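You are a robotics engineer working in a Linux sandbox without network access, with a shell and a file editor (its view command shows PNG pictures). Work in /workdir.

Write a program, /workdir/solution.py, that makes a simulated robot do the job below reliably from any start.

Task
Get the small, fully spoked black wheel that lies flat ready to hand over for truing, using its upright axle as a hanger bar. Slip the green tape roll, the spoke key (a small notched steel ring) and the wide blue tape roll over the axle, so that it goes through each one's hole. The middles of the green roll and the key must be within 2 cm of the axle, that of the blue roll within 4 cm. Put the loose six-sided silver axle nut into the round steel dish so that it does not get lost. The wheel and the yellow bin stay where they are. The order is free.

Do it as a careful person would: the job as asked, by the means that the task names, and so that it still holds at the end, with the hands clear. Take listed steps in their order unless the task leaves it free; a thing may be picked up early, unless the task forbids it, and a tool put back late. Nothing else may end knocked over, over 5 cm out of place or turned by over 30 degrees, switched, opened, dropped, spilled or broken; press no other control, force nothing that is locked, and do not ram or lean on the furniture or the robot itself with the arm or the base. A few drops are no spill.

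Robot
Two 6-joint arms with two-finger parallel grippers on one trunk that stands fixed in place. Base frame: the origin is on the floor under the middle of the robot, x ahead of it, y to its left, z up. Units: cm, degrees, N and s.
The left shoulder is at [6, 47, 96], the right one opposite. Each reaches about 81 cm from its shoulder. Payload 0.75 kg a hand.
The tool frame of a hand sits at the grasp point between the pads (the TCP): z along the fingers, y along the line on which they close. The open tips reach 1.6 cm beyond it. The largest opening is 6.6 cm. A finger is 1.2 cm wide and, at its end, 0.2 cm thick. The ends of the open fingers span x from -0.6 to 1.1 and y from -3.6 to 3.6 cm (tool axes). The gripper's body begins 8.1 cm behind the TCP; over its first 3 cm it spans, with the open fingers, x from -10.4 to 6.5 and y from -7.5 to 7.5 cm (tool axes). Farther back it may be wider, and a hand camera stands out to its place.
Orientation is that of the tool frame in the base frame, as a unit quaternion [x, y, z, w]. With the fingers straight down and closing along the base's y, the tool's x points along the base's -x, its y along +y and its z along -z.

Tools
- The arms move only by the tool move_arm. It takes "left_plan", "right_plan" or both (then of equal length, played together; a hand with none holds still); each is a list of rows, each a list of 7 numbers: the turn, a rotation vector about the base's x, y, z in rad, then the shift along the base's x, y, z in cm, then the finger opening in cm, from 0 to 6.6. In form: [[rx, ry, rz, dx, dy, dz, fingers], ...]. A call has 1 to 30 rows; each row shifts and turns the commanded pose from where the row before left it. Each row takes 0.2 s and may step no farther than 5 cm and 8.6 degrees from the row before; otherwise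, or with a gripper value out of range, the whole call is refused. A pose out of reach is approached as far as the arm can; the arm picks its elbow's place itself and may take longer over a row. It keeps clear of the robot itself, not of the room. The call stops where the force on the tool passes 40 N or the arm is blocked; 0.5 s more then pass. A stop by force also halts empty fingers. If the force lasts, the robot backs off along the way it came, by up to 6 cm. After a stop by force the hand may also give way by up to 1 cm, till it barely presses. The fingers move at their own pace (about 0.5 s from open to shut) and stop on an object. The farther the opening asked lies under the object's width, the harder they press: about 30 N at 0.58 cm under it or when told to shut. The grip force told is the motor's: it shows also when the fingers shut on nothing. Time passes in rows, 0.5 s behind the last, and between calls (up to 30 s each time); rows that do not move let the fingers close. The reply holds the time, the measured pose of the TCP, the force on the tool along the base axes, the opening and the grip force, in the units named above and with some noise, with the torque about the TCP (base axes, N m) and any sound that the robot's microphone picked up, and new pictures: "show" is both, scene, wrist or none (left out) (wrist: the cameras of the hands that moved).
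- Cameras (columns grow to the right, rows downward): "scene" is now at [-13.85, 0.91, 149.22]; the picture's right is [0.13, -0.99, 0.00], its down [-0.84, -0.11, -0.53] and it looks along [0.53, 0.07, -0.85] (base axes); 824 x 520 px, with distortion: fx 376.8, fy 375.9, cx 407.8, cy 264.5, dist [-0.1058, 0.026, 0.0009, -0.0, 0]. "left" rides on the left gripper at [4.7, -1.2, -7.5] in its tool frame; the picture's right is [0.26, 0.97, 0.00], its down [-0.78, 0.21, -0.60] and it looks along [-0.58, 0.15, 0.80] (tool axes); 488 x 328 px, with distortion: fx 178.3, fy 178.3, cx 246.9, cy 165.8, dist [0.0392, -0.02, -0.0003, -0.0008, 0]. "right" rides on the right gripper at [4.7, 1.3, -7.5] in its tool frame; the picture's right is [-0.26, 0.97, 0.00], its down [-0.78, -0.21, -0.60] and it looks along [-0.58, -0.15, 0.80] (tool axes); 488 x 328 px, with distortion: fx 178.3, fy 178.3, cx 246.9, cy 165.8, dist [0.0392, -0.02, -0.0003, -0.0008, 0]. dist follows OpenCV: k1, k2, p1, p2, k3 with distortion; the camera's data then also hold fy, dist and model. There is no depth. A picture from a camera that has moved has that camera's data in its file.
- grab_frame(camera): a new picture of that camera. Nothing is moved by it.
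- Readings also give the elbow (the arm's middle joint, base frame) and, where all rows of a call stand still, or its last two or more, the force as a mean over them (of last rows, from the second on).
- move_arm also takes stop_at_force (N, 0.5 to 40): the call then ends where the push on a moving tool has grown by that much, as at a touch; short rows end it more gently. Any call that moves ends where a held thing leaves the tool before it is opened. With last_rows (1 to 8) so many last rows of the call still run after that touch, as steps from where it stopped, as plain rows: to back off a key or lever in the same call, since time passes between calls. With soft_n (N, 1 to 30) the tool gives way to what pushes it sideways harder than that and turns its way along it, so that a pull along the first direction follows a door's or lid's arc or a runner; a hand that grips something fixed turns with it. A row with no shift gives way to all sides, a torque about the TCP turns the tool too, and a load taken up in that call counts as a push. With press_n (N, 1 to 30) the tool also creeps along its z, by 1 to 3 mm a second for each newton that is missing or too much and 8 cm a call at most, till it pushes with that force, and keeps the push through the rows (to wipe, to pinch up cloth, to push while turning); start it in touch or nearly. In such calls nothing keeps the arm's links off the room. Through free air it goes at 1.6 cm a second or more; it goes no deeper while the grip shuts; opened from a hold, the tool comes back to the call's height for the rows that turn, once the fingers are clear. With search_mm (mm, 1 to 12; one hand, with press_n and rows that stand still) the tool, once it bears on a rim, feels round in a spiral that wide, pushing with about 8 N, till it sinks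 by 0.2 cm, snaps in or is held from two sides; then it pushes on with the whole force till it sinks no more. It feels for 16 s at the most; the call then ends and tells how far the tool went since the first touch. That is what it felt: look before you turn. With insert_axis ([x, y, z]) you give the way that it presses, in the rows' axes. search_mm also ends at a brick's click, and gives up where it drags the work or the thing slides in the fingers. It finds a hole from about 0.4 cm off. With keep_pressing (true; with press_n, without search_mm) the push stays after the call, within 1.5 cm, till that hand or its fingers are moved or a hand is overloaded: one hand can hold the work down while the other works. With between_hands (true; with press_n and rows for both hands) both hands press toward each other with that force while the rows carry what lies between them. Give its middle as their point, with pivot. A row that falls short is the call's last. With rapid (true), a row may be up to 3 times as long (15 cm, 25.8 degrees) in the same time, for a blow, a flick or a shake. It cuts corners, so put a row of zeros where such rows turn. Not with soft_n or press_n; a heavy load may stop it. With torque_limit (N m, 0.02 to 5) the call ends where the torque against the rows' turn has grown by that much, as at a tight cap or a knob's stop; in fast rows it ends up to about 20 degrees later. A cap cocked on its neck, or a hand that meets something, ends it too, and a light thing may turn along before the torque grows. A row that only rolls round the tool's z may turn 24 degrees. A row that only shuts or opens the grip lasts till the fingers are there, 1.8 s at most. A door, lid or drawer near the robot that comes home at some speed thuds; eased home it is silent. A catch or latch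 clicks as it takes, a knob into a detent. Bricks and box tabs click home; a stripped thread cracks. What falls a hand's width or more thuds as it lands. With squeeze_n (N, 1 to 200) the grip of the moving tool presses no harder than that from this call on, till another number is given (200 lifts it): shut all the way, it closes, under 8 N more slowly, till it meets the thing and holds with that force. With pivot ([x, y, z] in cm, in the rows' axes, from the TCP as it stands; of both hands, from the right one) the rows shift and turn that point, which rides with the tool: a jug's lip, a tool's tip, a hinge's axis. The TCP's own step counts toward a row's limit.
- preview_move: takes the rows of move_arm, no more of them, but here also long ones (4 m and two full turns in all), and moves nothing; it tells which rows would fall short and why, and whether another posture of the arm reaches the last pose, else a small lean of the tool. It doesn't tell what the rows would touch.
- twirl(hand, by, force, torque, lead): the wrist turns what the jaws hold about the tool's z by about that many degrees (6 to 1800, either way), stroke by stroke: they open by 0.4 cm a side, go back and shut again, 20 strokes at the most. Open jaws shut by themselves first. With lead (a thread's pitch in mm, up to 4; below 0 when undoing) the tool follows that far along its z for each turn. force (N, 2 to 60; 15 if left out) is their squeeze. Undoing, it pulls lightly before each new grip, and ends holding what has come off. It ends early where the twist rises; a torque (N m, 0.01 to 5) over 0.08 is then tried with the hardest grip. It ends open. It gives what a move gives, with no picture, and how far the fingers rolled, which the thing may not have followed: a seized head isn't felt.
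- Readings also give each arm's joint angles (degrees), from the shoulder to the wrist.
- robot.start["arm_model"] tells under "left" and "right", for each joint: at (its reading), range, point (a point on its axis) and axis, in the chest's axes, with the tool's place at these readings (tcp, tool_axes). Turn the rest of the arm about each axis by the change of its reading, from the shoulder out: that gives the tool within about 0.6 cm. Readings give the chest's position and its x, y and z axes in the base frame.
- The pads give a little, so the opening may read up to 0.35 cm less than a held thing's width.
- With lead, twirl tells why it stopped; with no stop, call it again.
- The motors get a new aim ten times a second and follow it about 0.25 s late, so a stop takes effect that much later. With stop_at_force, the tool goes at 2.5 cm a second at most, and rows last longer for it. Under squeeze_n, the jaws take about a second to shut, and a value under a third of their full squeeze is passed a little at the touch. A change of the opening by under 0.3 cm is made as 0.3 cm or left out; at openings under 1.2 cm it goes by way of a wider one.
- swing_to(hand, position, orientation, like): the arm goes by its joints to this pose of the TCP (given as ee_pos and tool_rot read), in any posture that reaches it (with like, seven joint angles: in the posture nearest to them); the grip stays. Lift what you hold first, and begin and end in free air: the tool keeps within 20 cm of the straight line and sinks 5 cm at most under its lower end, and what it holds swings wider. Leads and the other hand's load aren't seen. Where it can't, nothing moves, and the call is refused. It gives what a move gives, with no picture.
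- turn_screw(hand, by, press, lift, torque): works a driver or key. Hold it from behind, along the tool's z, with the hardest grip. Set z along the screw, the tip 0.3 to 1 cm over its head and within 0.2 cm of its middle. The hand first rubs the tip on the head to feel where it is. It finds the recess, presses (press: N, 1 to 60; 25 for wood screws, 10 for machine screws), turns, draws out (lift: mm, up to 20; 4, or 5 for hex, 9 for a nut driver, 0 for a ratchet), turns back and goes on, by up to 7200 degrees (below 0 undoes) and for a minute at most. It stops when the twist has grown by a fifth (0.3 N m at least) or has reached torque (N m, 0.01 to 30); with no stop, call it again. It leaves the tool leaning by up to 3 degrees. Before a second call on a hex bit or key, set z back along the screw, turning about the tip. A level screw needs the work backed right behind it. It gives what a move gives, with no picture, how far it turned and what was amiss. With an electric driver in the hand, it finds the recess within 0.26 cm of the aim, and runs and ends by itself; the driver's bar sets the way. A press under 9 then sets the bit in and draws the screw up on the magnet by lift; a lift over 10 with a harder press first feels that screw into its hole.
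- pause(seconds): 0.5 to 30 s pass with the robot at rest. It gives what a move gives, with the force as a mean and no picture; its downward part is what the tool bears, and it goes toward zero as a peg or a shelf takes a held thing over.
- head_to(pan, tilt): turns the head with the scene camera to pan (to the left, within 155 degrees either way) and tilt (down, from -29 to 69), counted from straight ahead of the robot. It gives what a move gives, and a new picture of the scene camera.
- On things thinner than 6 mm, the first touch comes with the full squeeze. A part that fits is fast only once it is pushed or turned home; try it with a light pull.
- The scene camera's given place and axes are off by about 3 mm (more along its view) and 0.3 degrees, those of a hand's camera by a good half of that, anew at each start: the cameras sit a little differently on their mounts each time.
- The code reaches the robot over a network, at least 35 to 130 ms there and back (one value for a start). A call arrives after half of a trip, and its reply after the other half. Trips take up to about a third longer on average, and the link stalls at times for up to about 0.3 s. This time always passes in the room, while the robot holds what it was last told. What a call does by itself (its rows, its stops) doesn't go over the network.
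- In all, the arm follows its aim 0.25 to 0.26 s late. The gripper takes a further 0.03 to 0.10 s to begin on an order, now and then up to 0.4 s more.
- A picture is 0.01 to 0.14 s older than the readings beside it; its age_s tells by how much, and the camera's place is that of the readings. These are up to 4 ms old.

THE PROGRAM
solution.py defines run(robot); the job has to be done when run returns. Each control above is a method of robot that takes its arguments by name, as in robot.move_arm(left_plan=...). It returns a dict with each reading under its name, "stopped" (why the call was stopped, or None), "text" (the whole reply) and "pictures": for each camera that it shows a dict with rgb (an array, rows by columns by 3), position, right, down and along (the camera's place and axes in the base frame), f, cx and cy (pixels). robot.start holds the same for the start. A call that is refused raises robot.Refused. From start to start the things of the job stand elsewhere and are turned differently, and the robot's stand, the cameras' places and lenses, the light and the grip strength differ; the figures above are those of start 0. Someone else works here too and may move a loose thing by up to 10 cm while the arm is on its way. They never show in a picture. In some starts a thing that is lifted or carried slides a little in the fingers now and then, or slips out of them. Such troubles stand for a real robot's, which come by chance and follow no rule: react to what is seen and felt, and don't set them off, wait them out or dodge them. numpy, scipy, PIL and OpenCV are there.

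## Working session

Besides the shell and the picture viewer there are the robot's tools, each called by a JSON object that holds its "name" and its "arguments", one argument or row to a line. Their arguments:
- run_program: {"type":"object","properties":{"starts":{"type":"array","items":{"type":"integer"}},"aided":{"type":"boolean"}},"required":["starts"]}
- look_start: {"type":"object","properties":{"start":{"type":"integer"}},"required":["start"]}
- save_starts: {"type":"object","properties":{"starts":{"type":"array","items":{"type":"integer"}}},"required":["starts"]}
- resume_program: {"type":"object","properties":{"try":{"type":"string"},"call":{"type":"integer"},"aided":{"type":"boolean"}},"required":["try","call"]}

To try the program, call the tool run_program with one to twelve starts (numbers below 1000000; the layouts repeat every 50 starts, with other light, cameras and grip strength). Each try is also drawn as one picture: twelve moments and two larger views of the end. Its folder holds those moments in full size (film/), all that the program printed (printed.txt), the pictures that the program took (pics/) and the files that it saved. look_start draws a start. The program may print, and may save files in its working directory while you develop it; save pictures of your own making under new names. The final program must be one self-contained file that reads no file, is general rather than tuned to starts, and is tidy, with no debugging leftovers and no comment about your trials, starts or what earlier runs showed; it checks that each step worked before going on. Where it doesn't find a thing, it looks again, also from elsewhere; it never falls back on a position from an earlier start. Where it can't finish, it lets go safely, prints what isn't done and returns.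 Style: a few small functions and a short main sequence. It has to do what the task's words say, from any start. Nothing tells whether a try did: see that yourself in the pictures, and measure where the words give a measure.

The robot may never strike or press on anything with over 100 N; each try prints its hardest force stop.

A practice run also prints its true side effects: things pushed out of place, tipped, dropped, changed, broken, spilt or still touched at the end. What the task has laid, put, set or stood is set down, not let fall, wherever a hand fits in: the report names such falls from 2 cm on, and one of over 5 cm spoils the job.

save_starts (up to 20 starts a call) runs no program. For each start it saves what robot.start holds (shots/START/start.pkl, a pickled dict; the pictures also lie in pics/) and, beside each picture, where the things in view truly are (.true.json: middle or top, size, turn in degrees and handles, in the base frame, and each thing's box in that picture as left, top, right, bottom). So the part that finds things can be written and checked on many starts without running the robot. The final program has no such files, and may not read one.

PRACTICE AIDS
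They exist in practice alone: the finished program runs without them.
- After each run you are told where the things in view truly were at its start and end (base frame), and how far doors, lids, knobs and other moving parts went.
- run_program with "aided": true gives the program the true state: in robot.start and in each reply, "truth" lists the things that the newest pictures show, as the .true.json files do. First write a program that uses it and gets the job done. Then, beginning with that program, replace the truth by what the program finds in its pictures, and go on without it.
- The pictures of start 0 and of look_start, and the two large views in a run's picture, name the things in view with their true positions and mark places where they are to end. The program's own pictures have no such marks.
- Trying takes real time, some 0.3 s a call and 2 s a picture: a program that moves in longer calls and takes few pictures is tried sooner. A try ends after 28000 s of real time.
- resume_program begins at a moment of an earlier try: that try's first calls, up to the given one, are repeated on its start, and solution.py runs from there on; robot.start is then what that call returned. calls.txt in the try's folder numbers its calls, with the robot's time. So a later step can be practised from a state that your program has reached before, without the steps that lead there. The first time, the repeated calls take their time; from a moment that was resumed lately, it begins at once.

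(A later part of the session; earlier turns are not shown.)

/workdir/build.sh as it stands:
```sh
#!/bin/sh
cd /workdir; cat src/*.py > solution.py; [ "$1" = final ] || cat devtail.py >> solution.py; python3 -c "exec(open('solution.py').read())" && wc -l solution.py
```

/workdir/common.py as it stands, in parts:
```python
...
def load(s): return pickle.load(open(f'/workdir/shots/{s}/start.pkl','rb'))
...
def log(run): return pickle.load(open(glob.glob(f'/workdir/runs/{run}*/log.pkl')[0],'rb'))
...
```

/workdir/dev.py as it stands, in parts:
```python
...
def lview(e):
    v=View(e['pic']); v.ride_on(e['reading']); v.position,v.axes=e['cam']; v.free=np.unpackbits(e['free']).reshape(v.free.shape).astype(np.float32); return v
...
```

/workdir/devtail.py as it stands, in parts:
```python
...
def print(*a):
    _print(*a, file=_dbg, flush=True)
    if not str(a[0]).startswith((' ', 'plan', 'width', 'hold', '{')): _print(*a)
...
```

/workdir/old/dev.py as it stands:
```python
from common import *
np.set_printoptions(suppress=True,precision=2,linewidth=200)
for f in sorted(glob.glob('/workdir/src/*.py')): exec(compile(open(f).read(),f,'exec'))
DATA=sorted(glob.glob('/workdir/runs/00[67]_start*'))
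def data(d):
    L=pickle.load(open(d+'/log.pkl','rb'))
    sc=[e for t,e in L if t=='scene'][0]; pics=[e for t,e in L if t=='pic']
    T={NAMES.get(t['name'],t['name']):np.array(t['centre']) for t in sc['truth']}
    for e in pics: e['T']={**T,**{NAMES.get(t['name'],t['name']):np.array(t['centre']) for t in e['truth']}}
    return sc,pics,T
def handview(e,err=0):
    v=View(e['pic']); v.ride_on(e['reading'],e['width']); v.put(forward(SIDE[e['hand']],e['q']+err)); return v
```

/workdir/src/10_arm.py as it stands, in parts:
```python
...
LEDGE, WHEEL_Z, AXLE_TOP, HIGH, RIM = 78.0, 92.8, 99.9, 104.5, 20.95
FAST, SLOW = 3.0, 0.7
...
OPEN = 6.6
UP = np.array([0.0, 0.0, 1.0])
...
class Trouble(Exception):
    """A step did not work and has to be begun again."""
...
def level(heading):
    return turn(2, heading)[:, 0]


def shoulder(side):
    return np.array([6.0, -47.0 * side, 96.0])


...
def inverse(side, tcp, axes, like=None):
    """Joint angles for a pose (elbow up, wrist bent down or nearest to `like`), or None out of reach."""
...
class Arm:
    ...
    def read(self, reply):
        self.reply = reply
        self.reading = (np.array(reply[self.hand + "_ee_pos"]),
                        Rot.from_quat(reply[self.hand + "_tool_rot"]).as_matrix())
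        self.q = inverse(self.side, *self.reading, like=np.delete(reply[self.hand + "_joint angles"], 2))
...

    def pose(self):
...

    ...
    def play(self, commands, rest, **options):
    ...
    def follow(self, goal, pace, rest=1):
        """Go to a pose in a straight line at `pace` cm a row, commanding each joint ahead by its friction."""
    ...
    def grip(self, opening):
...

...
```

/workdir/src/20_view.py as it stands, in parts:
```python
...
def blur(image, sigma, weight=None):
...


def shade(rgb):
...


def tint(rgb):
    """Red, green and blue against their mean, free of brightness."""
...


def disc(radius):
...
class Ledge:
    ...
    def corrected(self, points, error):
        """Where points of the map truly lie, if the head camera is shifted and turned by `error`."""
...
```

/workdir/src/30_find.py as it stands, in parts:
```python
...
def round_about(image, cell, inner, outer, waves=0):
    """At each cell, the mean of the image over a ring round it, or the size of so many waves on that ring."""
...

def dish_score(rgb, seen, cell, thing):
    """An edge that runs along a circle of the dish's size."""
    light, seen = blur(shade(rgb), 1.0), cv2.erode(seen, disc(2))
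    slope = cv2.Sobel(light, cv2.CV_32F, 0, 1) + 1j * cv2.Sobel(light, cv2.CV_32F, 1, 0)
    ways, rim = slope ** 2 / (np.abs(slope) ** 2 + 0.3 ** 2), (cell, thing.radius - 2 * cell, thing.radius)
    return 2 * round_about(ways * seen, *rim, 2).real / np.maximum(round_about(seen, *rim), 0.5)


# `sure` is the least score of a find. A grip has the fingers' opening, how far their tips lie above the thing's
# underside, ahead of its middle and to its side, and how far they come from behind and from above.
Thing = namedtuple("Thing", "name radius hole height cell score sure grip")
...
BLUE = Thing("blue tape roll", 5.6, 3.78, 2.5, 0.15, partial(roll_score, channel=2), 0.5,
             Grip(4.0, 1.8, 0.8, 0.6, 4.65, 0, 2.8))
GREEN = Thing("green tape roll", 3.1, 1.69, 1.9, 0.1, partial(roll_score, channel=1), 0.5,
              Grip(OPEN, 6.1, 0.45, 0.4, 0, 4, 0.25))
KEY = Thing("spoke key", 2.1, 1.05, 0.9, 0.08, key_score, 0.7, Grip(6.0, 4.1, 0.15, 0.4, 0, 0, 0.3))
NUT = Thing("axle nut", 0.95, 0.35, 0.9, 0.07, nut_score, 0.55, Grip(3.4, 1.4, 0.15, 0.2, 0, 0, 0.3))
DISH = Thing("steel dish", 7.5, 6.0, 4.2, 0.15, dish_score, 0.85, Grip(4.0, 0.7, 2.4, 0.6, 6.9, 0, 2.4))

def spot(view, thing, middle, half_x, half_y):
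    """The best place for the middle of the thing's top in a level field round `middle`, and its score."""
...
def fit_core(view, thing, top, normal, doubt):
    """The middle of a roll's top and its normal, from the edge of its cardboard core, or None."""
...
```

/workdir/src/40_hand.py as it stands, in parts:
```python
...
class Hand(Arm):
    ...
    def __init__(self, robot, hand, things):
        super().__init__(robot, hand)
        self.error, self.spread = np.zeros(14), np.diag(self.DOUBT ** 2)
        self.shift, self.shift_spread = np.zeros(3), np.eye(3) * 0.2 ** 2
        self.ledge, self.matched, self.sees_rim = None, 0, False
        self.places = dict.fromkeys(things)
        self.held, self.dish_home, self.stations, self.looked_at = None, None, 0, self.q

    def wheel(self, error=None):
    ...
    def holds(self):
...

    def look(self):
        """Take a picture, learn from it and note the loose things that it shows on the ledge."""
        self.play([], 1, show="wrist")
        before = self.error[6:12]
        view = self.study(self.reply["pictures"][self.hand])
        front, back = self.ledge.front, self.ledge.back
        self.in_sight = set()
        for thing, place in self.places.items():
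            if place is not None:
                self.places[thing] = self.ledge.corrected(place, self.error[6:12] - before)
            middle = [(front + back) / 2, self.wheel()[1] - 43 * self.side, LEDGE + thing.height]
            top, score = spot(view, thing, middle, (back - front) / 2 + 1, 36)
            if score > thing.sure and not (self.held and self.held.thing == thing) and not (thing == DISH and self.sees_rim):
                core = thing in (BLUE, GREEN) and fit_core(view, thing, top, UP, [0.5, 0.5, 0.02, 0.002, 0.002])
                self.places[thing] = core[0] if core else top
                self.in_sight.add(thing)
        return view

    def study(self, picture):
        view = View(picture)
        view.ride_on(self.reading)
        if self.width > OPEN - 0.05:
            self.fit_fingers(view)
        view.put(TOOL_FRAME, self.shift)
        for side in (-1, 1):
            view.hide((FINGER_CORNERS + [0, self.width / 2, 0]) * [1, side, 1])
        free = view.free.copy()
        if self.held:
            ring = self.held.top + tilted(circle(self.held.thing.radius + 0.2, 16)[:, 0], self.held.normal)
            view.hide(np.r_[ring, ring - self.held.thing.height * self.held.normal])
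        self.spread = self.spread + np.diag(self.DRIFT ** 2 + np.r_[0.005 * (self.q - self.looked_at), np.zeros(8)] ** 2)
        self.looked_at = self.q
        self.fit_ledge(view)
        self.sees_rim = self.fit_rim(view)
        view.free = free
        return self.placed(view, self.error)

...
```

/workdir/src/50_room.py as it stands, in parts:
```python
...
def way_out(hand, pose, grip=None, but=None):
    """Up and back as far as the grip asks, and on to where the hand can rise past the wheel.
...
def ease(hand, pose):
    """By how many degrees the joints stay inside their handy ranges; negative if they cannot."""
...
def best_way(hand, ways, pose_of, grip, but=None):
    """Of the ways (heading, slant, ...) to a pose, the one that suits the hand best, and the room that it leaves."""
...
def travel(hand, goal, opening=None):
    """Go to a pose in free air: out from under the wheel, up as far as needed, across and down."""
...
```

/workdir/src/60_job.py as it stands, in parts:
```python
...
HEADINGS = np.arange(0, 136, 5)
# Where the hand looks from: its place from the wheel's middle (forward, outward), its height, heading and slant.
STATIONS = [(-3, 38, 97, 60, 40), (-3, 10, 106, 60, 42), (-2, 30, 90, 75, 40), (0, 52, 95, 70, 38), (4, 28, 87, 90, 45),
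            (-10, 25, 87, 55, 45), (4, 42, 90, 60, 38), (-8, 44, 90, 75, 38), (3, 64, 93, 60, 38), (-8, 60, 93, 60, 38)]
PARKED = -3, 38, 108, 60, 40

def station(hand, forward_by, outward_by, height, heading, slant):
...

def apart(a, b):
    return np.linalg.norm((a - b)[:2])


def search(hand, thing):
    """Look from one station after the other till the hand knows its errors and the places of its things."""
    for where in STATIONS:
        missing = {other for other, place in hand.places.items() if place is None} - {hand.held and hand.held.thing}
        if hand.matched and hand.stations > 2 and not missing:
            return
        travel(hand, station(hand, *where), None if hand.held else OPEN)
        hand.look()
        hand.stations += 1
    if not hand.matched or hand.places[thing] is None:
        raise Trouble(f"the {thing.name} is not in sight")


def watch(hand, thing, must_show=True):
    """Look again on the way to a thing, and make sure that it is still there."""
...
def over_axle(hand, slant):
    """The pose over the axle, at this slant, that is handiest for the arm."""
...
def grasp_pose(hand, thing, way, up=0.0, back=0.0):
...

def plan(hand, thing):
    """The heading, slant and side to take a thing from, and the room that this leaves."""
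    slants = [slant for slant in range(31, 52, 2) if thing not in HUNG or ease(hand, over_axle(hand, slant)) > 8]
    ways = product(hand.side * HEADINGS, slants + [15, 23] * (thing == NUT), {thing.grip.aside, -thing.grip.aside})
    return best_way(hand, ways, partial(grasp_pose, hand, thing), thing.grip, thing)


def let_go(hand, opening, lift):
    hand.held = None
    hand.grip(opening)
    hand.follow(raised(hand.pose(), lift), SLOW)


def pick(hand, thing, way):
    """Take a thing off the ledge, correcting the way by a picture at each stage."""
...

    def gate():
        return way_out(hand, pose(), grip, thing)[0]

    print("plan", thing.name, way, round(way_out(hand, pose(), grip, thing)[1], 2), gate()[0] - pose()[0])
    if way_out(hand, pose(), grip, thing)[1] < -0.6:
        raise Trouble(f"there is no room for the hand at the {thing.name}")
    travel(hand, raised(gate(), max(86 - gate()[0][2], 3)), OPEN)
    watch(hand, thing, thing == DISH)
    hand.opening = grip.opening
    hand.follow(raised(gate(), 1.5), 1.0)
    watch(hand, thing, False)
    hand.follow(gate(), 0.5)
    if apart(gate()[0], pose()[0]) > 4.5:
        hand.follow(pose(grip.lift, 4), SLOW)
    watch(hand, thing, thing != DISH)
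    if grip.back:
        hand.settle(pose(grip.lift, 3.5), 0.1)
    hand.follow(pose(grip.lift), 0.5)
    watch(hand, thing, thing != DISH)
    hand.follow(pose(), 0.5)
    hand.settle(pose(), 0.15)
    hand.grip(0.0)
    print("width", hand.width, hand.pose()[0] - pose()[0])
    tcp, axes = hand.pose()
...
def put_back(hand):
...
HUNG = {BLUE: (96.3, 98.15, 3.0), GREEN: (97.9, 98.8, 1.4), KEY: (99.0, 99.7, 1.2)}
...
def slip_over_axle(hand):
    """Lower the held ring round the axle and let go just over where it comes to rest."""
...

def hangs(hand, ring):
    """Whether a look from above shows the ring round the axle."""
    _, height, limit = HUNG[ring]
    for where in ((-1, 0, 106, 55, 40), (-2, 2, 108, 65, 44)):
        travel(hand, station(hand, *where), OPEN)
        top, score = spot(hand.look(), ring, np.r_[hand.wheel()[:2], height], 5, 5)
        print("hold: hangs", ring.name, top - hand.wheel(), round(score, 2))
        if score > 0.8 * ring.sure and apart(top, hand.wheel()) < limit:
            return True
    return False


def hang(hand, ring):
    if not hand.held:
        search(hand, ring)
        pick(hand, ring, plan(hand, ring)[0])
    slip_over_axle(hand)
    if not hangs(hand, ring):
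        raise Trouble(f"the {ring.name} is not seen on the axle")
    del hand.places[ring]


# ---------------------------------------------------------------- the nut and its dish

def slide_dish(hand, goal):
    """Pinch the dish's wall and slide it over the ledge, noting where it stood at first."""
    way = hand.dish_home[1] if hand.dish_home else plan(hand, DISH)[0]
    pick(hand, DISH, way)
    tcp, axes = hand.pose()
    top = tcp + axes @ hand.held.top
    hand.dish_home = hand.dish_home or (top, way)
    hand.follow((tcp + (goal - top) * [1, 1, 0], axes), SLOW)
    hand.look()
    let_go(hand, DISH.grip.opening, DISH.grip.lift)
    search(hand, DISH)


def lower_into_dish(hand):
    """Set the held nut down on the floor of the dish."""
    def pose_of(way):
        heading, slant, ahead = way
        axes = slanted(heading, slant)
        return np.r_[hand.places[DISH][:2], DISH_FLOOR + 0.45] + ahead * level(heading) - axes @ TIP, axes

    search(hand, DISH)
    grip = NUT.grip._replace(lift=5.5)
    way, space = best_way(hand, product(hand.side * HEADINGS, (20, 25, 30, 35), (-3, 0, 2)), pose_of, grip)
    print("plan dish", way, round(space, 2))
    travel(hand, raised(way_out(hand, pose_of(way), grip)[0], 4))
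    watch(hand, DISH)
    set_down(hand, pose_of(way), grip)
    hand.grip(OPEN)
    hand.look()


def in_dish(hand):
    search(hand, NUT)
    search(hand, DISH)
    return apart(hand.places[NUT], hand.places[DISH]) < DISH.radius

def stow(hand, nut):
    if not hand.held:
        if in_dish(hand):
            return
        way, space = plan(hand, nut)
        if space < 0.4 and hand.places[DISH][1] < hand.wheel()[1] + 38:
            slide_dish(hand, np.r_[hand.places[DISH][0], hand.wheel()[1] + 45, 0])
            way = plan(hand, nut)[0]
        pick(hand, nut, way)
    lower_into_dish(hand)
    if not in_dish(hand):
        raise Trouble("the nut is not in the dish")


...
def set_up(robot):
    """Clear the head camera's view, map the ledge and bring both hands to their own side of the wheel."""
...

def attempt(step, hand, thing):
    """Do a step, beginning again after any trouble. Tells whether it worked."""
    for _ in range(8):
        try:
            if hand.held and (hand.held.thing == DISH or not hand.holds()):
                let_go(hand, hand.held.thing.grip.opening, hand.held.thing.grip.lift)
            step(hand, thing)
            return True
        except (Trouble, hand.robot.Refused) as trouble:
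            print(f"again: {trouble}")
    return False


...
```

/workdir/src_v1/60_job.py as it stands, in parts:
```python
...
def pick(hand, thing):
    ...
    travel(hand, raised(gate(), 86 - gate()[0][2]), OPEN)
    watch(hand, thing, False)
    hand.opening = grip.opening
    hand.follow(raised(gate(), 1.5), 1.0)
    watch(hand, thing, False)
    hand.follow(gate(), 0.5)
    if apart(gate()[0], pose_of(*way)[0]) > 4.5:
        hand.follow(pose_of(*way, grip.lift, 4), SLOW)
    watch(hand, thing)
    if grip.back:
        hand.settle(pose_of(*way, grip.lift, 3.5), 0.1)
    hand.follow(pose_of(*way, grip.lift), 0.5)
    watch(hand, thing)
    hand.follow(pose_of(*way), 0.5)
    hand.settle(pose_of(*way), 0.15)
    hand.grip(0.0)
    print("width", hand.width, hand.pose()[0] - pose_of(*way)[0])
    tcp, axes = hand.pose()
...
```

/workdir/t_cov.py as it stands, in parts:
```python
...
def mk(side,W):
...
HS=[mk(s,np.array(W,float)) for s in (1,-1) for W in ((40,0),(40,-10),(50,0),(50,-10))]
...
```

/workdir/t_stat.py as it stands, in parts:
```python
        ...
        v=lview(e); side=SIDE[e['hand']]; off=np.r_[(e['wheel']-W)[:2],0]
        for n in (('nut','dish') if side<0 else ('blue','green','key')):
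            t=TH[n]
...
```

```bash
cd /workdir && python3 - <<'E'
import re
s=open('src/30_find.py').read()
old=s[s.index('def dish_score'):s.index('# `sure` is the least')]
new='''def dish_score(rgb, seen, cell, thing):
    """An edge that runs along a circle of the dish's size, with no strong colour inside."""
    light, seen = blur(shade(rgb), 1.0), cv2.erode(seen, disc(2))
    slope = cv2.Sobel(light, cv2.CV_32F, 0, 1) + 1j * cv2.Sobel(light, cv2.CV_32F, 1, 0)
    ways, rim = slope ** 2 / (np.abs(slope) ** 2 + 0.3 ** 2), (cell, thing.radius - 2 * cell, thing.radius)
    edge = 2 * round_about(ways * seen, *rim, 2).real / np.maximum(round_about(seen, *rim), 0.5)
    return edge - 2 * round_about((np.ptp(tint(rgb), axis=-1) > 0.55) * seen, cell, 0, thing.radius)


'''
open('src/30_find.py','w').write(s.replace(old,new))
E
sed -i "s/for n in (('nut','dish') if side<0 else ('blue','green','key')):/for n in [n for n in (('nut','dish') if side<0 else ('blue','green','key')) if n in os.environ.get('ONLY',n)]:/" t_stat.py
ONLY=dish python3 t_stat.py d1.pkl '011*' '013*' & ONLY=dish python3 t_stat.py d2.pkl '012*'; wait
python3 - <<'E'
import pickle,numpy as np
np.set_printoptions(suppress=True,precision=2,linewidth=200)
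o=pickle.load(open('/workdir/d1.pkl','rb'))+pickle.load(open('/workdir/d2.pkl','rb'))
p=[x for x in pickle.load(open('/workdir/s1.pkl','rb'))+pickle.load(open('/workdir/s2.pkl','rb')) if x['n']=='dish']
print('tp drop',np.percentile([b['tp']-a['tp'] for a,b in zip(o,p) if b['tp'] and b['tp']>.8],[50,90,99,100]))
a=[x for x in o if x['n']=='dish' and x['fp']>0.6 and x['fp']>(x['tp'] or 0)]
print(len(a))
for x in sorted(a,key=lambda x:-x['fp'])[:25]: print('   ',x['run'],x['i'],round(x['fp'],2),x['fpat'],'tcp',x['tcp'],'c',x['c'],x['tp'] and round(x['tp'],2))
E
python3 - <<'E'
import sys; sys.path.insert(0,'/workdir')
from t_cov import *
for st in [(-3, 10, 106, 60, 42),(-3, 12, 105, 60, 42),(0, 12, 105, 60, 42),(0, 12, 104, 70, 45),(-2, 12, 105, 50, 42)]:
    print(st,[(round(ease(h,station(h,*st)))) for h in HS], inverse(-1,*station(HS[5],*st)).round())
E
```

```text
tp drop [0.   0.   0.01 0.03]
66
    012_start24 42 0.97 [-0.7 19.  82.2] tcp [ 5.6 16.9 80.7] c [ 2.3 19.1 81.2] 0.63
    012_start36 96 0.94 [-6.3 14.5 82.2] tcp [ -3.1   9.9 106.1] c [-0.7 23.9 80.1] 0.53
    012_start36 76 0.91 [-6.3 14.5 82.2] tcp [ -2.9  10.1 106. ] c [-0.7 23.9 80.1] 0.55
    012_start24 44 0.91 [-6.3 14.4 82.2] tcp [ -3.    9.7 105.7] c [ 3.7 22.4 80.1] 0.0
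    012_start36 46 0.91 [-6.4 14.5 82.2] tcp [ -3.    9.9 105.8] c [-0.7 23.9 80.1] 0.57
    012_start36 36 0.89 [-6.5 14.5 82.2] tcp [ -3.   10.  105.9] c [-0.7 23.9 80.1] 0.57
    012_start36 56 0.87 [-6.3 14.5 82.2] tcp [ -2.9  10.  106.1] c [-0.7 23.9 80.1] 0.6
    012_start24 41 0.86 [-2.6 17.5 82.2] tcp [ 2.2 25.2 81.2] c [ 0.1 22.  81.2] 0.48
    012_start36 66 0.86 [-6.3 14.5 82.2] tcp [ -2.9   9.9 105.9] c [-0.7 23.9 80.1] 0.53
    012_start24 54 0.86 [-6.4 14.2 82.2] tcp [ -2.8   9.9 105.7] c [ 3.7 22.4 80.1] 0.01
    012_start36 86 0.84 [-6.3 14.5 82.2] tcp [ -2.9  10.1 105.7] c [-0.7 23.9 80.1] 0.6
    012_start24 74 0.83 [-6.4 14.2 82.2] tcp [ -2.7  10.  105.7] c [ 3.7 22.4 80.1] 0.0
    012_start24 64 0.83 [-6.4 14.4 82.2] tcp [ -2.9   9.9 105.8] c [ 3.7 22.4 80.1] -0.0
    012_start36 73 0.82 [ 1.6 29.1 82.2] tcp [ 2.9 64.  93. ] c [-0.7 23.9 80.1] 0.71
    013_start24 1 0.8 [ 9.6 13.3 82.2] tcp [ -2.8  10.3 106.1] c [-2.2 26.2 80.1] 0.78
    012_start22 28 0.8 [ 9.7 13.2 82.2] tcp [ -3.1  10.1 106.2] c [-5.9 51.1 80.1] 0.0
    012_start24 84 0.8 [-6.4 14.2 82.2] tcp [ -2.6  10.2 106. ] c [ 3.7 22.4 80.1] 0.28
    012_start36 53 0.8 [ 1.6 28.4 82.2] tcp [ 2.9 63.9 93. ] c [-0.7 23.9 80.1] 0.72
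    012_start27 28 0.79 [-6.2 14.8 82.2] tcp [ -3.5   9.8 106.4] c [-7.3 49.2 80.1] 0.0
    011_start7 31 0.79 [ 9.8 13.3 82.2] tcp [ -3.2   9.5 105.6] c [-1.4 68.5 80.1] 0.0
    011_start3 25 0.79 [-6.5 15.  82.2] tcp [ -3.    9.9 106. ] c [-5.9 46.5 80.1] 0.31
    012_start16 28 0.78 [-0.5 17.  82.2] tcp [ -2.9  10.2 106.3] c [-3.6 42.8 80.1] 0.61
    011_start8 26 0.78 [-6.4 14.8 82.2] tcp [ -2.9  10.2 106. ] c [-8.4 57.4 80.1] 0.0
    012_start28 28 0.78 [-0.7 17.4 82.2] tcp [ -3.1  10.3 105.6] c [-3.7 47.6 80.1] 0.16
    012_start36 83 0.77 [ 1.6 28.4 82.2] tcp [ 3.  63.9 93.1] c [-0.7 23.9 80.1] 0.72
(-3, 10, 106, 60, 42) [1, 21, 13, 30, 1, -13, 13, -2] [ 56.  14.  81.   4.  43. 173.]
(-3, 12, 105, 60, 42) [6, 27, 17, 34, 6, -11, 17, 1] [ 54.  11.  87.   6.  40. 171.]
(0, 12, 105, 60, 42) [10, 30, 19, 35, 10, -6, 19, 3] [ 51.  15.  82.   9.  42. 166.]
(0, 12, 104, 70, 45) [26, 34, 35, 41, 26, 16, 35, 16] [ 47.  15.  85.  25.  40. 144.]
(-2, 12, 105, 50, 42) [-14, 9, 0, 20, -14, -11, 0, -15] [  56.   12.   86.   -6.   40. -171.]
```

```bash
cd /workdir && python3 - <<'E'
s=open('src/30_find.py').read()
old=s[s.index('def dish_score'):s.index('# `sure` is the least')]
new='''def dish_score(rgb, seen, cell, thing):
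    """An edge that runs along a circle of the dish's size."""
    light, seen = blur(shade(rgb), 1.0), cv2.erode(seen, disc(2))
    slope = cv2.Sobel(light, cv2.CV_32F, 0, 1) + 1j * cv2.Sobel(light, cv2.CV_32F, 1, 0)
    ways, rim = slope ** 2 / (np.abs(slope) ** 2 + 0.3 ** 2), (cell, thing.radius - 2 * cell, thing.radius)
    return 2 * round_about(ways * seen, *rim, 2).real / np.maximum(round_about(seen, *rim), 0.5)


'''
open('src/30_find.py','w').write(s.replace(old,new))
E
cat > t_hug.py <<'E'
from t_cov import *
import time
h=mk(-1,np.array([45.,-5])); W=np.array([45.,-5,0])
for dy in (32,45,60):
  for r in (8.5,9.5,11):
    out=[]
    for a in range(0,360,45):
        D=W+[-2,dy,82.2]; n=D+r*level(a); n[2]=78.9
        h.places={NUT:n,DISH:D}; t=time.time()
        try: way,sp=plan(h,NUT)
        except Trouble: way,sp=(0,0),-9
        out.append('%4d:%5.1f(%4d,%2d)'%(a,sp,way[0],way[1]))
    print(dy,r,*out,round(time.time()-t,1))
for st in [(-2, 11, 105, 72, 43),(-3, 11, 105, 75, 42)]:
    print(st,[(round(ease(h,station(h,*st)))) for h in HS])
E
python3 t_hug.py; for f in runs/01[12]*/printed.txt; do echo $f $(grep again $f | cut -c8-50 | sort | uniq -c | tr '\n' ';'); done
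```

```text
32 8.5    0: -0.6( -60,41)   45:  0.1(-135,23)   90:  0.3( -90,45)  135:  0.3( -45,41)  180: -0.6(-120,41)  225: -0.5(-105,31)  270: -0.6( -85,37)  315: -0.5( -75,31) 0.3
32 9.5    0: -0.5( -55,37)   45:  1.0(-135,15)   90:  1.2( -90,37)  135:  1.2( -45,39)  180: -0.1( -55,39)  225: -0.5( -85,37)  270: -0.6(-115,37)  315: -0.4( -70,37) 0.4
32 11    0:  0.9(   0,15)   45:  1.3( -80,37)   90:  2.5( -90,35)  135:  2.4( -55,37)  180:  1.3( -60,39)  225:  0.1( -55,41)  270: -0.6( -75,45)  315: -0.4( -85,37) 0.3
45 8.5    0: -0.6( -60,41)   45:  0.1(-135,15)   90:  0.2( -90,39)  135:  0.4( -45,51)  180: -0.6(-120,41)  225: -0.5(-105,31)  270: -0.6( -85,37)  315: -0.5( -75,31) 0.3
45 9.5    0: -0.5( -50,37)   45:  1.0(-135,15)   90:  1.2( -90,35)  135:  1.2( -45,37)  180:  0.3( -30,37)  225: -0.0(-135,15)  270: -0.0( -90,15)  315: -0.0( -45,15) 0.3
45 11    0:  0.3( -85,31)   45:  1.4( -85,35)   90:  2.6( -90,31)  135:  2.5( -50,35)  180:  1.3( -60,39)  225:  0.9(-135,15)  270:  0.9( -90,15)  315:  0.9( -45,15) 0.3
60 8.5    0: -0.6( -60,41)   45:  0.1(-135,15)   90:  0.2( -90,37)  135:  0.4( -45,51)  180:  0.2(   0,37)  225: -0.5(-105,31)  270: -0.5( -60,31)  315: -0.6( -50,37) 0.3
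60 9.5    0: -0.5( -50,37)   45:  0.9(-130,15)   90:  1.2( -90,35)  135:  1.2( -45,37)  180:  1.0(   0,15)  225: -0.0(-135,15)  270: -0.0( -90,15)  315: -0.0( -45,15) 0.3
60 11    0:  0.3( -85,31)   45:  1.3( -80,35)   90:  2.3( -80,31)  135:  2.7( -45,37)  180:  1.4( -50,37)  225:  1.1( -15,35)  270:  0.9( -90,15)  315:  0.9( -45,15) 0.3
(-2, 11, 105, 72, 43) [28, 37, 34, 43, 28, 13, 34, 14]
(-3, 11, 105, 75, 42) [31, 39, 35, 45, 31, 15, 35, 14]
runs/011_start0/printed.txt
runs/011_start2/printed.txt 1 right arm stopped: stopped in row 4 (right ; 1 the blue tape roll is not where it was;
runs/011_start3/printed.txt
runs/011_start5/printed.txt
runs/011_start6/printed.txt 1 right arm stopped: stopped in row 4 (right ; 1 the spoke key is not where it was;
runs/011_start7/printed.txt 1 the green tape roll sat badly in the finger;
runs/011_start8/printed.txt 1 the spoke key is not where it was;
runs/011_start9/printed.txt 1 the axle nut is not where it was;
runs/012_start10/printed.txt
runs/012_start13/printed.txt 1 right arm stopped: stopped in row 4 (right ; 1 the blue tape roll is not where it was; 1 the green tape roll is not where it was;
runs/012_start16/printed.txt
runs/012_start17/printed.txt 1 the blue tape roll is not where it was; 1 the wheel's rim is not in sight;
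runs/012_start18/printed.txt 1 the blue tape roll is not where it was;
runs/012_start21/printed.txt 1 the blue tape roll is not where it was;
runs/012_start22/printed.txt
runs/012_start24/printed.txt 5 the axle nut is not in sight; 3 the axle nut is not where it was;
runs/012_start27/printed.txt 1 the axle nut is not where it was;
runs/012_start28/printed.txt
runs/012_start30/printed.txt
runs/012_start36/printed.txt 7 the axle nut is not in sight; 1 the axle nut is not where it was; 1 the blue tape roll is not where it was;
```

```bash
cd /workdir && grep -h "^plan" runs/01[123]*/dbg.txt | sed 's/np.int64//' | awk '{print}' | python3 -c "
import sys,re
r=[]
for l in sys.stdin:
    m=re.search(r'\) (-?[\d.]+)',l[l.rindex(',') :]); r.append((float(m.group(1)),l.strip()))
for x in sorted(r)[:22]: print(x[1])
"; python3 - <<'E'
import sys; sys.path.insert(0,'/workdir')
from dev import *
for d in sorted(glob.glob('/workdir/runs/01[12]*')):
    L=[e for e in pickle.load(open(d+'/log.pkl','rb'))[1] if e['hand']=='right']; e=L[-1]; v=lview(e); o=[]
    for ring in HUNG:
        top,sc=spot(v,ring,np.r_[e['wheel'][:2],HUNG[ring][1]],5,5); o+= [round(sc,2),round(apart(top,e['wheel']),1)]
    print(d[-8:],*o)
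E
```

```text
plan axle nut ((-75), 43, 0) -0.74 [-3.36 12.56  0.3 ]
plan axle nut ((-80), 37, 0) -0.74 [-1.39  7.88  0.3 ]
plan axle nut ((-80), 45, 0) -0.71 [-2.08 11.82  0.3 ]
plan axle nut ((-85), 41, 0) -0.71 [-1.05 11.95  0.3 ]
plan spoke key ((60), 49, 0) -0.48 [ -7.5  -12.99   0.3 ]
plan spoke key ((60), 49, 0) -0.43 [ -8.   -13.86   0.3 ]
plan spoke key ((40), 39, 0) -0.41 [-8.43 -7.07  0.3 ]
plan spoke key ((75), 47, 0) -0.34 [ -3.62 -13.52   0.3 ]
plan axle nut ((-100), 41, 0) 0.14 [ 1.91 10.83  0.3 ]
plan axle nut ((-95), 47, 0) 0.21 [ 1.05 11.95  0.3 ]
plan green tape roll ((65), 47, 0) 0.32 [-3.8  -8.16  0.2 ]
plan green tape roll ((65), 47, 0) 0.32 [-3.8  -8.16  0.2 ]
plan green tape roll ((70), 47, 0) 0.32 [-3.42 -9.4   0.2 ]
plan green tape roll ((75), 47, 0) 0.32 [-2.33 -8.69  0.2 ]
plan axle nut ((-40), 31, 0) 0.44 [0.  0.  0.3]
plan axle nut ((-70), 45, 0) 0.56 [-2.74  7.52  0.3 ]
plan axle nut ((-90), 45, 0) 0.56 [0.  8.  0.3]
plan axle nut ((-90), 45, 0) 0.56 [0.  8.  0.3]
plan spoke key ((65), 45, 0) 0.56 [-4.65 -9.97  0.3 ]
plan spoke key ((70), 45, 0) 0.56 [ -4.1  -11.28   0.3 ]
plan spoke key ((70), 45, 0) 0.56 [-2.74 -7.52  0.3 ]
plan spoke key ((70), 45, 0) 0.56 [-3.42 -9.4   0.3 ]
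1_start0 0.93 0.2 0.82 0.4 1.06 0.8
1_start2 0.89 0.3 0.69 0.4 1.08 0.5
1_start3 0.89 0.1 0.78 0.2 1.18 0.3
1_start5 0.92 0.1 0.75 0.3 1.24 0.5
1_start6 0.94 0.2 0.8 0.5 1.13 0.6
1_start7 0.95 0.2 0.6 0.2 1.06 0.3
1_start8 0.94 0.1 0.72 0.3 1.07 0.4
1_start9 0.92 0.4 0.74 0.7 1.13 0.7
_start10 0.94 0.4 0.85 0.9 1.06 1.0
_start13 0.88 0.3 0.68 0.3 1.11 0.5
_start16 0.85 0.1 0.64 0.3 1.18 0.5
_start17 0.88 0.7 0.81 0.8 1.24 0.9
_start18 0.92 0.2 0.77 0.5 1.24 0.8
_start21 0.89 0.1 0.88 0.7 1.0 0.8
_start22 0.91 0.1 0.79 0.3 1.2 0.6
_start24 0.85 0.3 0.78 0.5 1.2 0.6
_start27 0.8 0.4 0.76 0.6 0.98 0.7
_start28 0.86 0.6 0.71 0.5 1.07 0.6
_start30 0.93 0.2 0.7 0.4 1.1 0.5
_start36 0.94 0.3 0.79 0.4 1.13 0.4
```

```bash
cd /workdir && cp -r src src_v2 && python3 - <<'E'
def sub(f,old,new,n=1):
    s=open(f).read(); assert s.count(old)>=1,(f,old); open(f,'w').write(s.replace(old,new))
sub('src/30_find.py','DISH = Thing("steel dish", 7.5, 6.0, 4.2, 0.15, dish_score, 0.85,','DISH = Thing("steel dish", 7.5, 5.3, 4.2, 0.15, dish_score, 0.9,')
sub('src/30_find.py','nut_score, 0.55,','nut_score, 0.65,')
sub('src/30_find.py','key_score, 0.7,','key_score, 0.72,')
s=open('src/40_hand.py').read()
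old=s[s.index('    def look(self):'):s.index('    def study(self')]
new='''    def look(self):
        """Take a picture, learn from it and note the loose things that it shows on the ledge."""
        self.play([], 1, show="wrist")
        before = self.error[6:12]
        view = self.study(self.reply["pictures"][self.hand])
        self.in_sight = set()
        for thing, place in self.places.items():
            if place is not None:
                self.places[thing] = self.ledge.corrected(place, self.error[6:12] - before)
            mistakable = thing == DISH and apart(view.position, self.wheel()) < RIM + 2
            if not mistakable and not (self.held and self.held.thing == thing):
                self.find(view, thing)
        return view

    def find(self, view, thing):
        """Note the thing's place if the picture shows it. Where it is expected, a fainter sight will do."""
        front, back, place = self.ledge.front, self.ledge.back, self.places[thing]
        middle = [(front + back) / 2, self.wheel()[1] - 43 * self.side, LEDGE + thing.height]
        top, score = spot(view, thing, middle, (back - front) / 2 - 0.3, 36)
        if score > thing.sure * (0.8 if place is not None and apart(top, place) < 1 else 1):
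            core = thing in (BLUE, GREEN) and fit_core(view, thing, top, UP, [0.5, 0.5, 0.02, 0.002, 0.002])
            self.places[thing] = core[0] if core else top
            self.in_sight.add(thing)

'''
s=s.replace(old,new)
s=s.replace('''        self.places = dict.fromkeys(things)
        self.held, self.dish_home, self.stations, self.looked_at = None, None, 0, self.q
''','''        self.places, self.in_sight, self.brought = dict.fromkeys(things), set(), set()
        self.held, self.dish_home, self.stations, self.looked_at = None, None, 0, self.q
''')
open('src/40_hand.py','w').write(s)
sub('src/10_arm.py','''def shoulder(side):''','''def apart(a, b):
    return np.linalg.norm((a - b)[:2])


def shoulder(side):''')
s=open('src/60_job.py').read()
s=s.replace('''def apart(a, b):
    return np.linalg.norm((a - b)[:2])


''','')
old=s[s.index('STATIONS = ['):s.index('PARKED =')]
s=s.replace(old,'''STATIONS = [(-3, 38, 97, 60, 40), (-3, 11, 105, 75, 42), (-6, 28, 90, 60, 32), (6, 46, 93, 75, 38), (9, 25, 90, 75, 45),
            (-6, 54, 93, 90, 32), (-12, 25, 90, 90, 38), (9, 58, 93, 45, 45), (3, 13, 99, 60, 45), (-3, 22, 99, 90, 32),
            (-9, 58, 93, 60, 32), (-6, 14, 99, 80, 42), (9, 28, 93, 60, 32)]
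''')
s=s.replace('''        travel(hand, station(hand, *where), None if hand.held else OPEN)
        hand.look()
''','''        tcp, axes = station(hand, *where)
        travel(hand, (tcp + level(137 * hand.stations), axes), None if hand.held else OPEN)
        hand.look()
''')
s=s.replace('''"""Look from one station after the other till the hand knows its errors and the places of its things."""''',
'''"""Look from station after station, never twice alike, till the hand knows its errors and where its things lie."""''')
s=s.replace('''    watch(hand, thing, thing == DISH)
''','''    watch(hand, thing, False)
''')
s=s.replace('''    watch(hand, thing, thing != DISH)
    if grip.back:''','''    watch(hand, thing)
    if grip.back:''')
old=s[s.index('def hangs(hand, ring):'):s.index('# ---------------------------------------------------------------- the nut')]
s=s.replace(old,'''def hangs(hand, ring):
    """Whether a look from above shows the ring round the axle. Only if not is it looked for on the ledge again."""
    _, height, limit = HUNG[ring]
    hand.places.pop(ring, None)
    for where in ((-1, 0, 106, 55, 40), (-2, 2, 108, 65, 44)):
        travel(hand, station(hand, *where), OPEN)
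        top, score = spot(hand.look(), ring, np.r_[hand.wheel()[:2], height], 5, 5)
        print("hold: hangs", ring.name, top - hand.wheel(), round(score, 2))
        if score > 0.8 * ring.sure and apart(top, hand.wheel()) < limit:
            return True
    hand.places[ring] = None
    return False


def hang(hand, ring):
    """Bring a ring to the axle, unless it was brought before and still hangs there."""
    if not hand.held:
        if ring in hand.brought and hangs(hand, ring):
            return
        search(hand, ring)
        pick(hand, ring, plan(hand, ring)[0])
    hand.brought.add(ring)
    slip_over_axle(hand)
    if not hangs(hand, ring):
        raise Trouble(f"the {ring.name} is not seen on the axle")


''')
old=s[s.index('def slide_dish('):s.index('def lower_into_dish')]
s=s.replace(old,'''def slide_dish(hand, goal):
    """Pinch the dish's wall and slide it over the ledge, noting where it stood at first."""
    way = hand.dish_home[1] if hand.dish_home else plan(hand, DISH)[0]
    pick(hand, DISH, way)
    tcp, axes = hand.pose()
    top = tcp + axes @ hand.held.top
    hand.dish_home = hand.dish_home or (top, way)
    hand.follow((tcp + (goal - top) * [1, 1, 0], axes), SLOW)
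    hand.look()
    let_go(hand, DISH.grip.opening, DISH.grip.lift)
    search(hand, DISH)


def make_way(hand):
    """Slide the dish away from the nut, no farther than needed, if that gives the hand more room to take the nut."""
    dish, outward = hand.places[DISH], hand.places[DISH][1] - hand.wheel()[1]

    def allowed(shift):
        return (hand.ledge.front + 6 < dish[0] + shift[0] < hand.ledge.back - 4 or not shift[0]) and \\
            min(outward, 36) <= outward + shift[1] <= max(outward, 52) and shift @ (dish - hand.places[NUT]) >= 0

    def worth(shift):
        hand.places[DISH] = dish + 0.7 * shift
        space = plan(hand, NUT)[1]
        hand.places[DISH] = dish
        return min(space, 0.55) - 0.005 * np.linalg.norm(shift) - 0.1 * shift.any()

    if plan(hand, NUT)[1] < 0.4:
        shift = max(filter(allowed, np.array(list(product((0, -5, 5), (0, -6, 6, 12, 18, 24), [0])))), key=worth)
        print("plan shift", shift)
        if shift.any():
            slide_dish(hand, dish + shift)


''')
old=s[s.index('        way, space = plan(hand, nut)'):s.index('    lower_into_dish(hand)\n    if not in_dish')]
s=s.replace(old,'''        make_way(hand)
        pick(hand, nut, plan(hand, nut)[0])
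''')
old=s[s.index('def attempt('):]
s=s.replace(old,'''def withdraw(hand, _):
    travel(hand, station(hand, *PARKED))


def attempt(step, hand, thing=None):
    """Do a step, beginning again after any trouble. Tells whether it worked."""
    for _ in range(8):
        try:
            if hand.held and (hand.held.thing == DISH or not hand.holds()):
                let_go(hand, hand.held.thing.grip.opening, hand.held.thing.grip.lift)
            if hand.held and hand.held.thing != thing:
                put_back(hand)
            step(hand, thing)
            return True
        except (Trouble, hand.robot.Refused) as trouble:
            print(f"again: {trouble}")
    return False


def run(robot):
    try:
        left, right = set_up(robot)
    except (Trouble, robot.Refused) as trouble:
        print(f"NOT DONE: nothing could be begun, as {trouble}")
        return
    for ring in HUNG:
        attempt(hang, right, ring)
    done = {f"the {ring.name} is on the axle": attempt(hang, right, ring) for ring in HUNG}
    done["the right hand is clear"] = attempt(withdraw, right)
    done["the nut is in the dish"] = attempt(stow, left, NUT)
    done["the dish is in its place"] = attempt(bring_back, left, DISH)
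    done["the left hand is clear"] = attempt(withdraw, left)
    for what, worked in done.items():
        print("done:" if worked else "NOT DONE:", what)
''')
open('src/60_job.py','w').write(s)
E
./build.sh && cat > t_hug2.py <<'E'
from t_cov import *
import time,t_cov,dev
h=mk(-1,np.array([45.,-5])); W=np.array([45.,-5,0])
G=make_way.__globals__
G['print']=lambda *a:None
def fake(hand,goal): hand.places[DISH]=goal
G['slide_dish']=fake
def one(D,n):
    h.places={NUT:n,DISH:D}; s0=plan(h,NUT)[1]; make_way(h); return '%4.1f>%4.1f(%d,%d)'%(s0,plan(h,NUT)[1],*(h.places[DISH]-D)[:2])
t=time.time()
print(one(W+[-2.2,26.1,82.2],W+[5.7,12.4,78.9]),one(W+[-.2,26.6,82.2],W+[-1,16,78.9]),time.time()-t)
for dy in (32,45,60):
  for r in (9,):
    out=[]
    for a in range(0,360,45):
        D=W+[-2,dy,82.2]; n=D+r*level(a); n[2]=78.9
        out.append('%d: '%a+one(D,n))
    print(dy,r,*out)
E
python3 t_hug2.py
```

```text
1084 solution.py
-1.1> 0.6(-5,12) -1.0> 0.6(5,12) 13.30794072151184
32 9 0: -0.9> 2.3(-5,0) 45:  0.6> 0.6(0,0) 90:  0.8> 0.8(0,0) 135:  0.7> 0.7(0,0) 180: -0.6> 3.0(5,0) 225: -0.8> 1.9(5,0) 270: -0.9> 1.6(-5,6) 315: -0.8> 1.4(-5,0)
45 9 0: -0.9> 2.3(-5,0) 45:  0.6> 0.6(0,0) 90:  0.7> 0.7(0,0) 135:  0.8> 0.8(0,0) 180: -0.1> 2.5(5,0) 225: -0.5> 2.2(5,0) 270: -0.5> 2.4(0,6) 315: -0.5> 2.2(-5,0)
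60 9 0: -0.8> 2.3(-5,0) 45:  0.6> 0.6(0,0) 90:  0.7> 0.7(0,0) 135:  0.8> 0.8(0,0) 180:  0.6> 0.6(0,0) 225: -0.5> 2.5(5,0) 270: -0.5> 0.2(-5,0) 315: -0.5> 2.5(-5,0)
```

```bash
cd /workdir && for s in 24 36; do grep -o "'dish': (\[.*" runs/013_start$s/dbg.txt | uniq | cut -c1-60; echo; done; python3 - <<'E'
s=open('src/60_job.py').read()
old=s[s.index('def slide_dish('):s.index('    pick(hand, DISH, way)')]
s=s.replace(old,'''def slide_dish(hand, goal):
    """Pinch the dish's wall and slide it over the ledge. Where it stood at first and the hold on it are kept."""
    def tighter_end(way):
        tcp, axes = grasp_pose(hand, DISH, way)
        ends = (tcp, axes), (tcp + (goal - hand.places[DISH]) * [1, 1, 0], axes)
        return min(ends, key=lambda pose: way_out(hand, pose, DISH.grip, DISH)[1])

    way = hand.dish_home[1] if hand.dish_home else best_way(hand, ways_to(hand, DISH), tighter_end, DISH.grip, DISH)[0]
''')
old=s[s.index('def plan(hand'):s.index('def let_go')]
s=s.replace(old,'''def ways_to(hand, thing):
    """The headings, slants and sides that a thing can be taken from. A ring keeps its slant up to the axle."""
    slants = [slant for slant in range(31, 52, 2) if thing not in HUNG or ease(hand, over_axle(hand, slant)) > 8]
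    return product(hand.side * HEADINGS, slants + [15, 23] * (thing == NUT), {thing.grip.aside, -thing.grip.aside})


def plan(hand, thing):
    return best_way(hand, ways_to(hand, thing), partial(grasp_pose, hand, thing), thing.grip, thing)


''')
open('src/60_job.py','w').write(s)
E
./build.sh
```

```text
'dish': ([-2.2, 26.2, 80.1], 0, -97.0)}
'dish': ([-0.9, 43.5, 80.6], 7, -82.0)}
'dish': ([-0.7, 43.4, 80.1], 0, -82.0)}
'dish': ([-2.0, 26.1, 80.2], 2, -80.0)}
'dish': ([-1.9, 26.2, 80.1], 0, -80.0)}

'dish': ([-0.2, 26.7, 80.1], 0, -88.0)}
'dish': ([0.6, 43.2, 80.5], 6, -79.0)}
'dish': ([0.8, 43.0, 80.1], 0, -80.0)}
'dish': ([0.4, 27.5, 80.6], 7, -80.0)}
'dish': ([0.6, 27.7, 80.1], 0, -81.0)}

1092 solution.py
```

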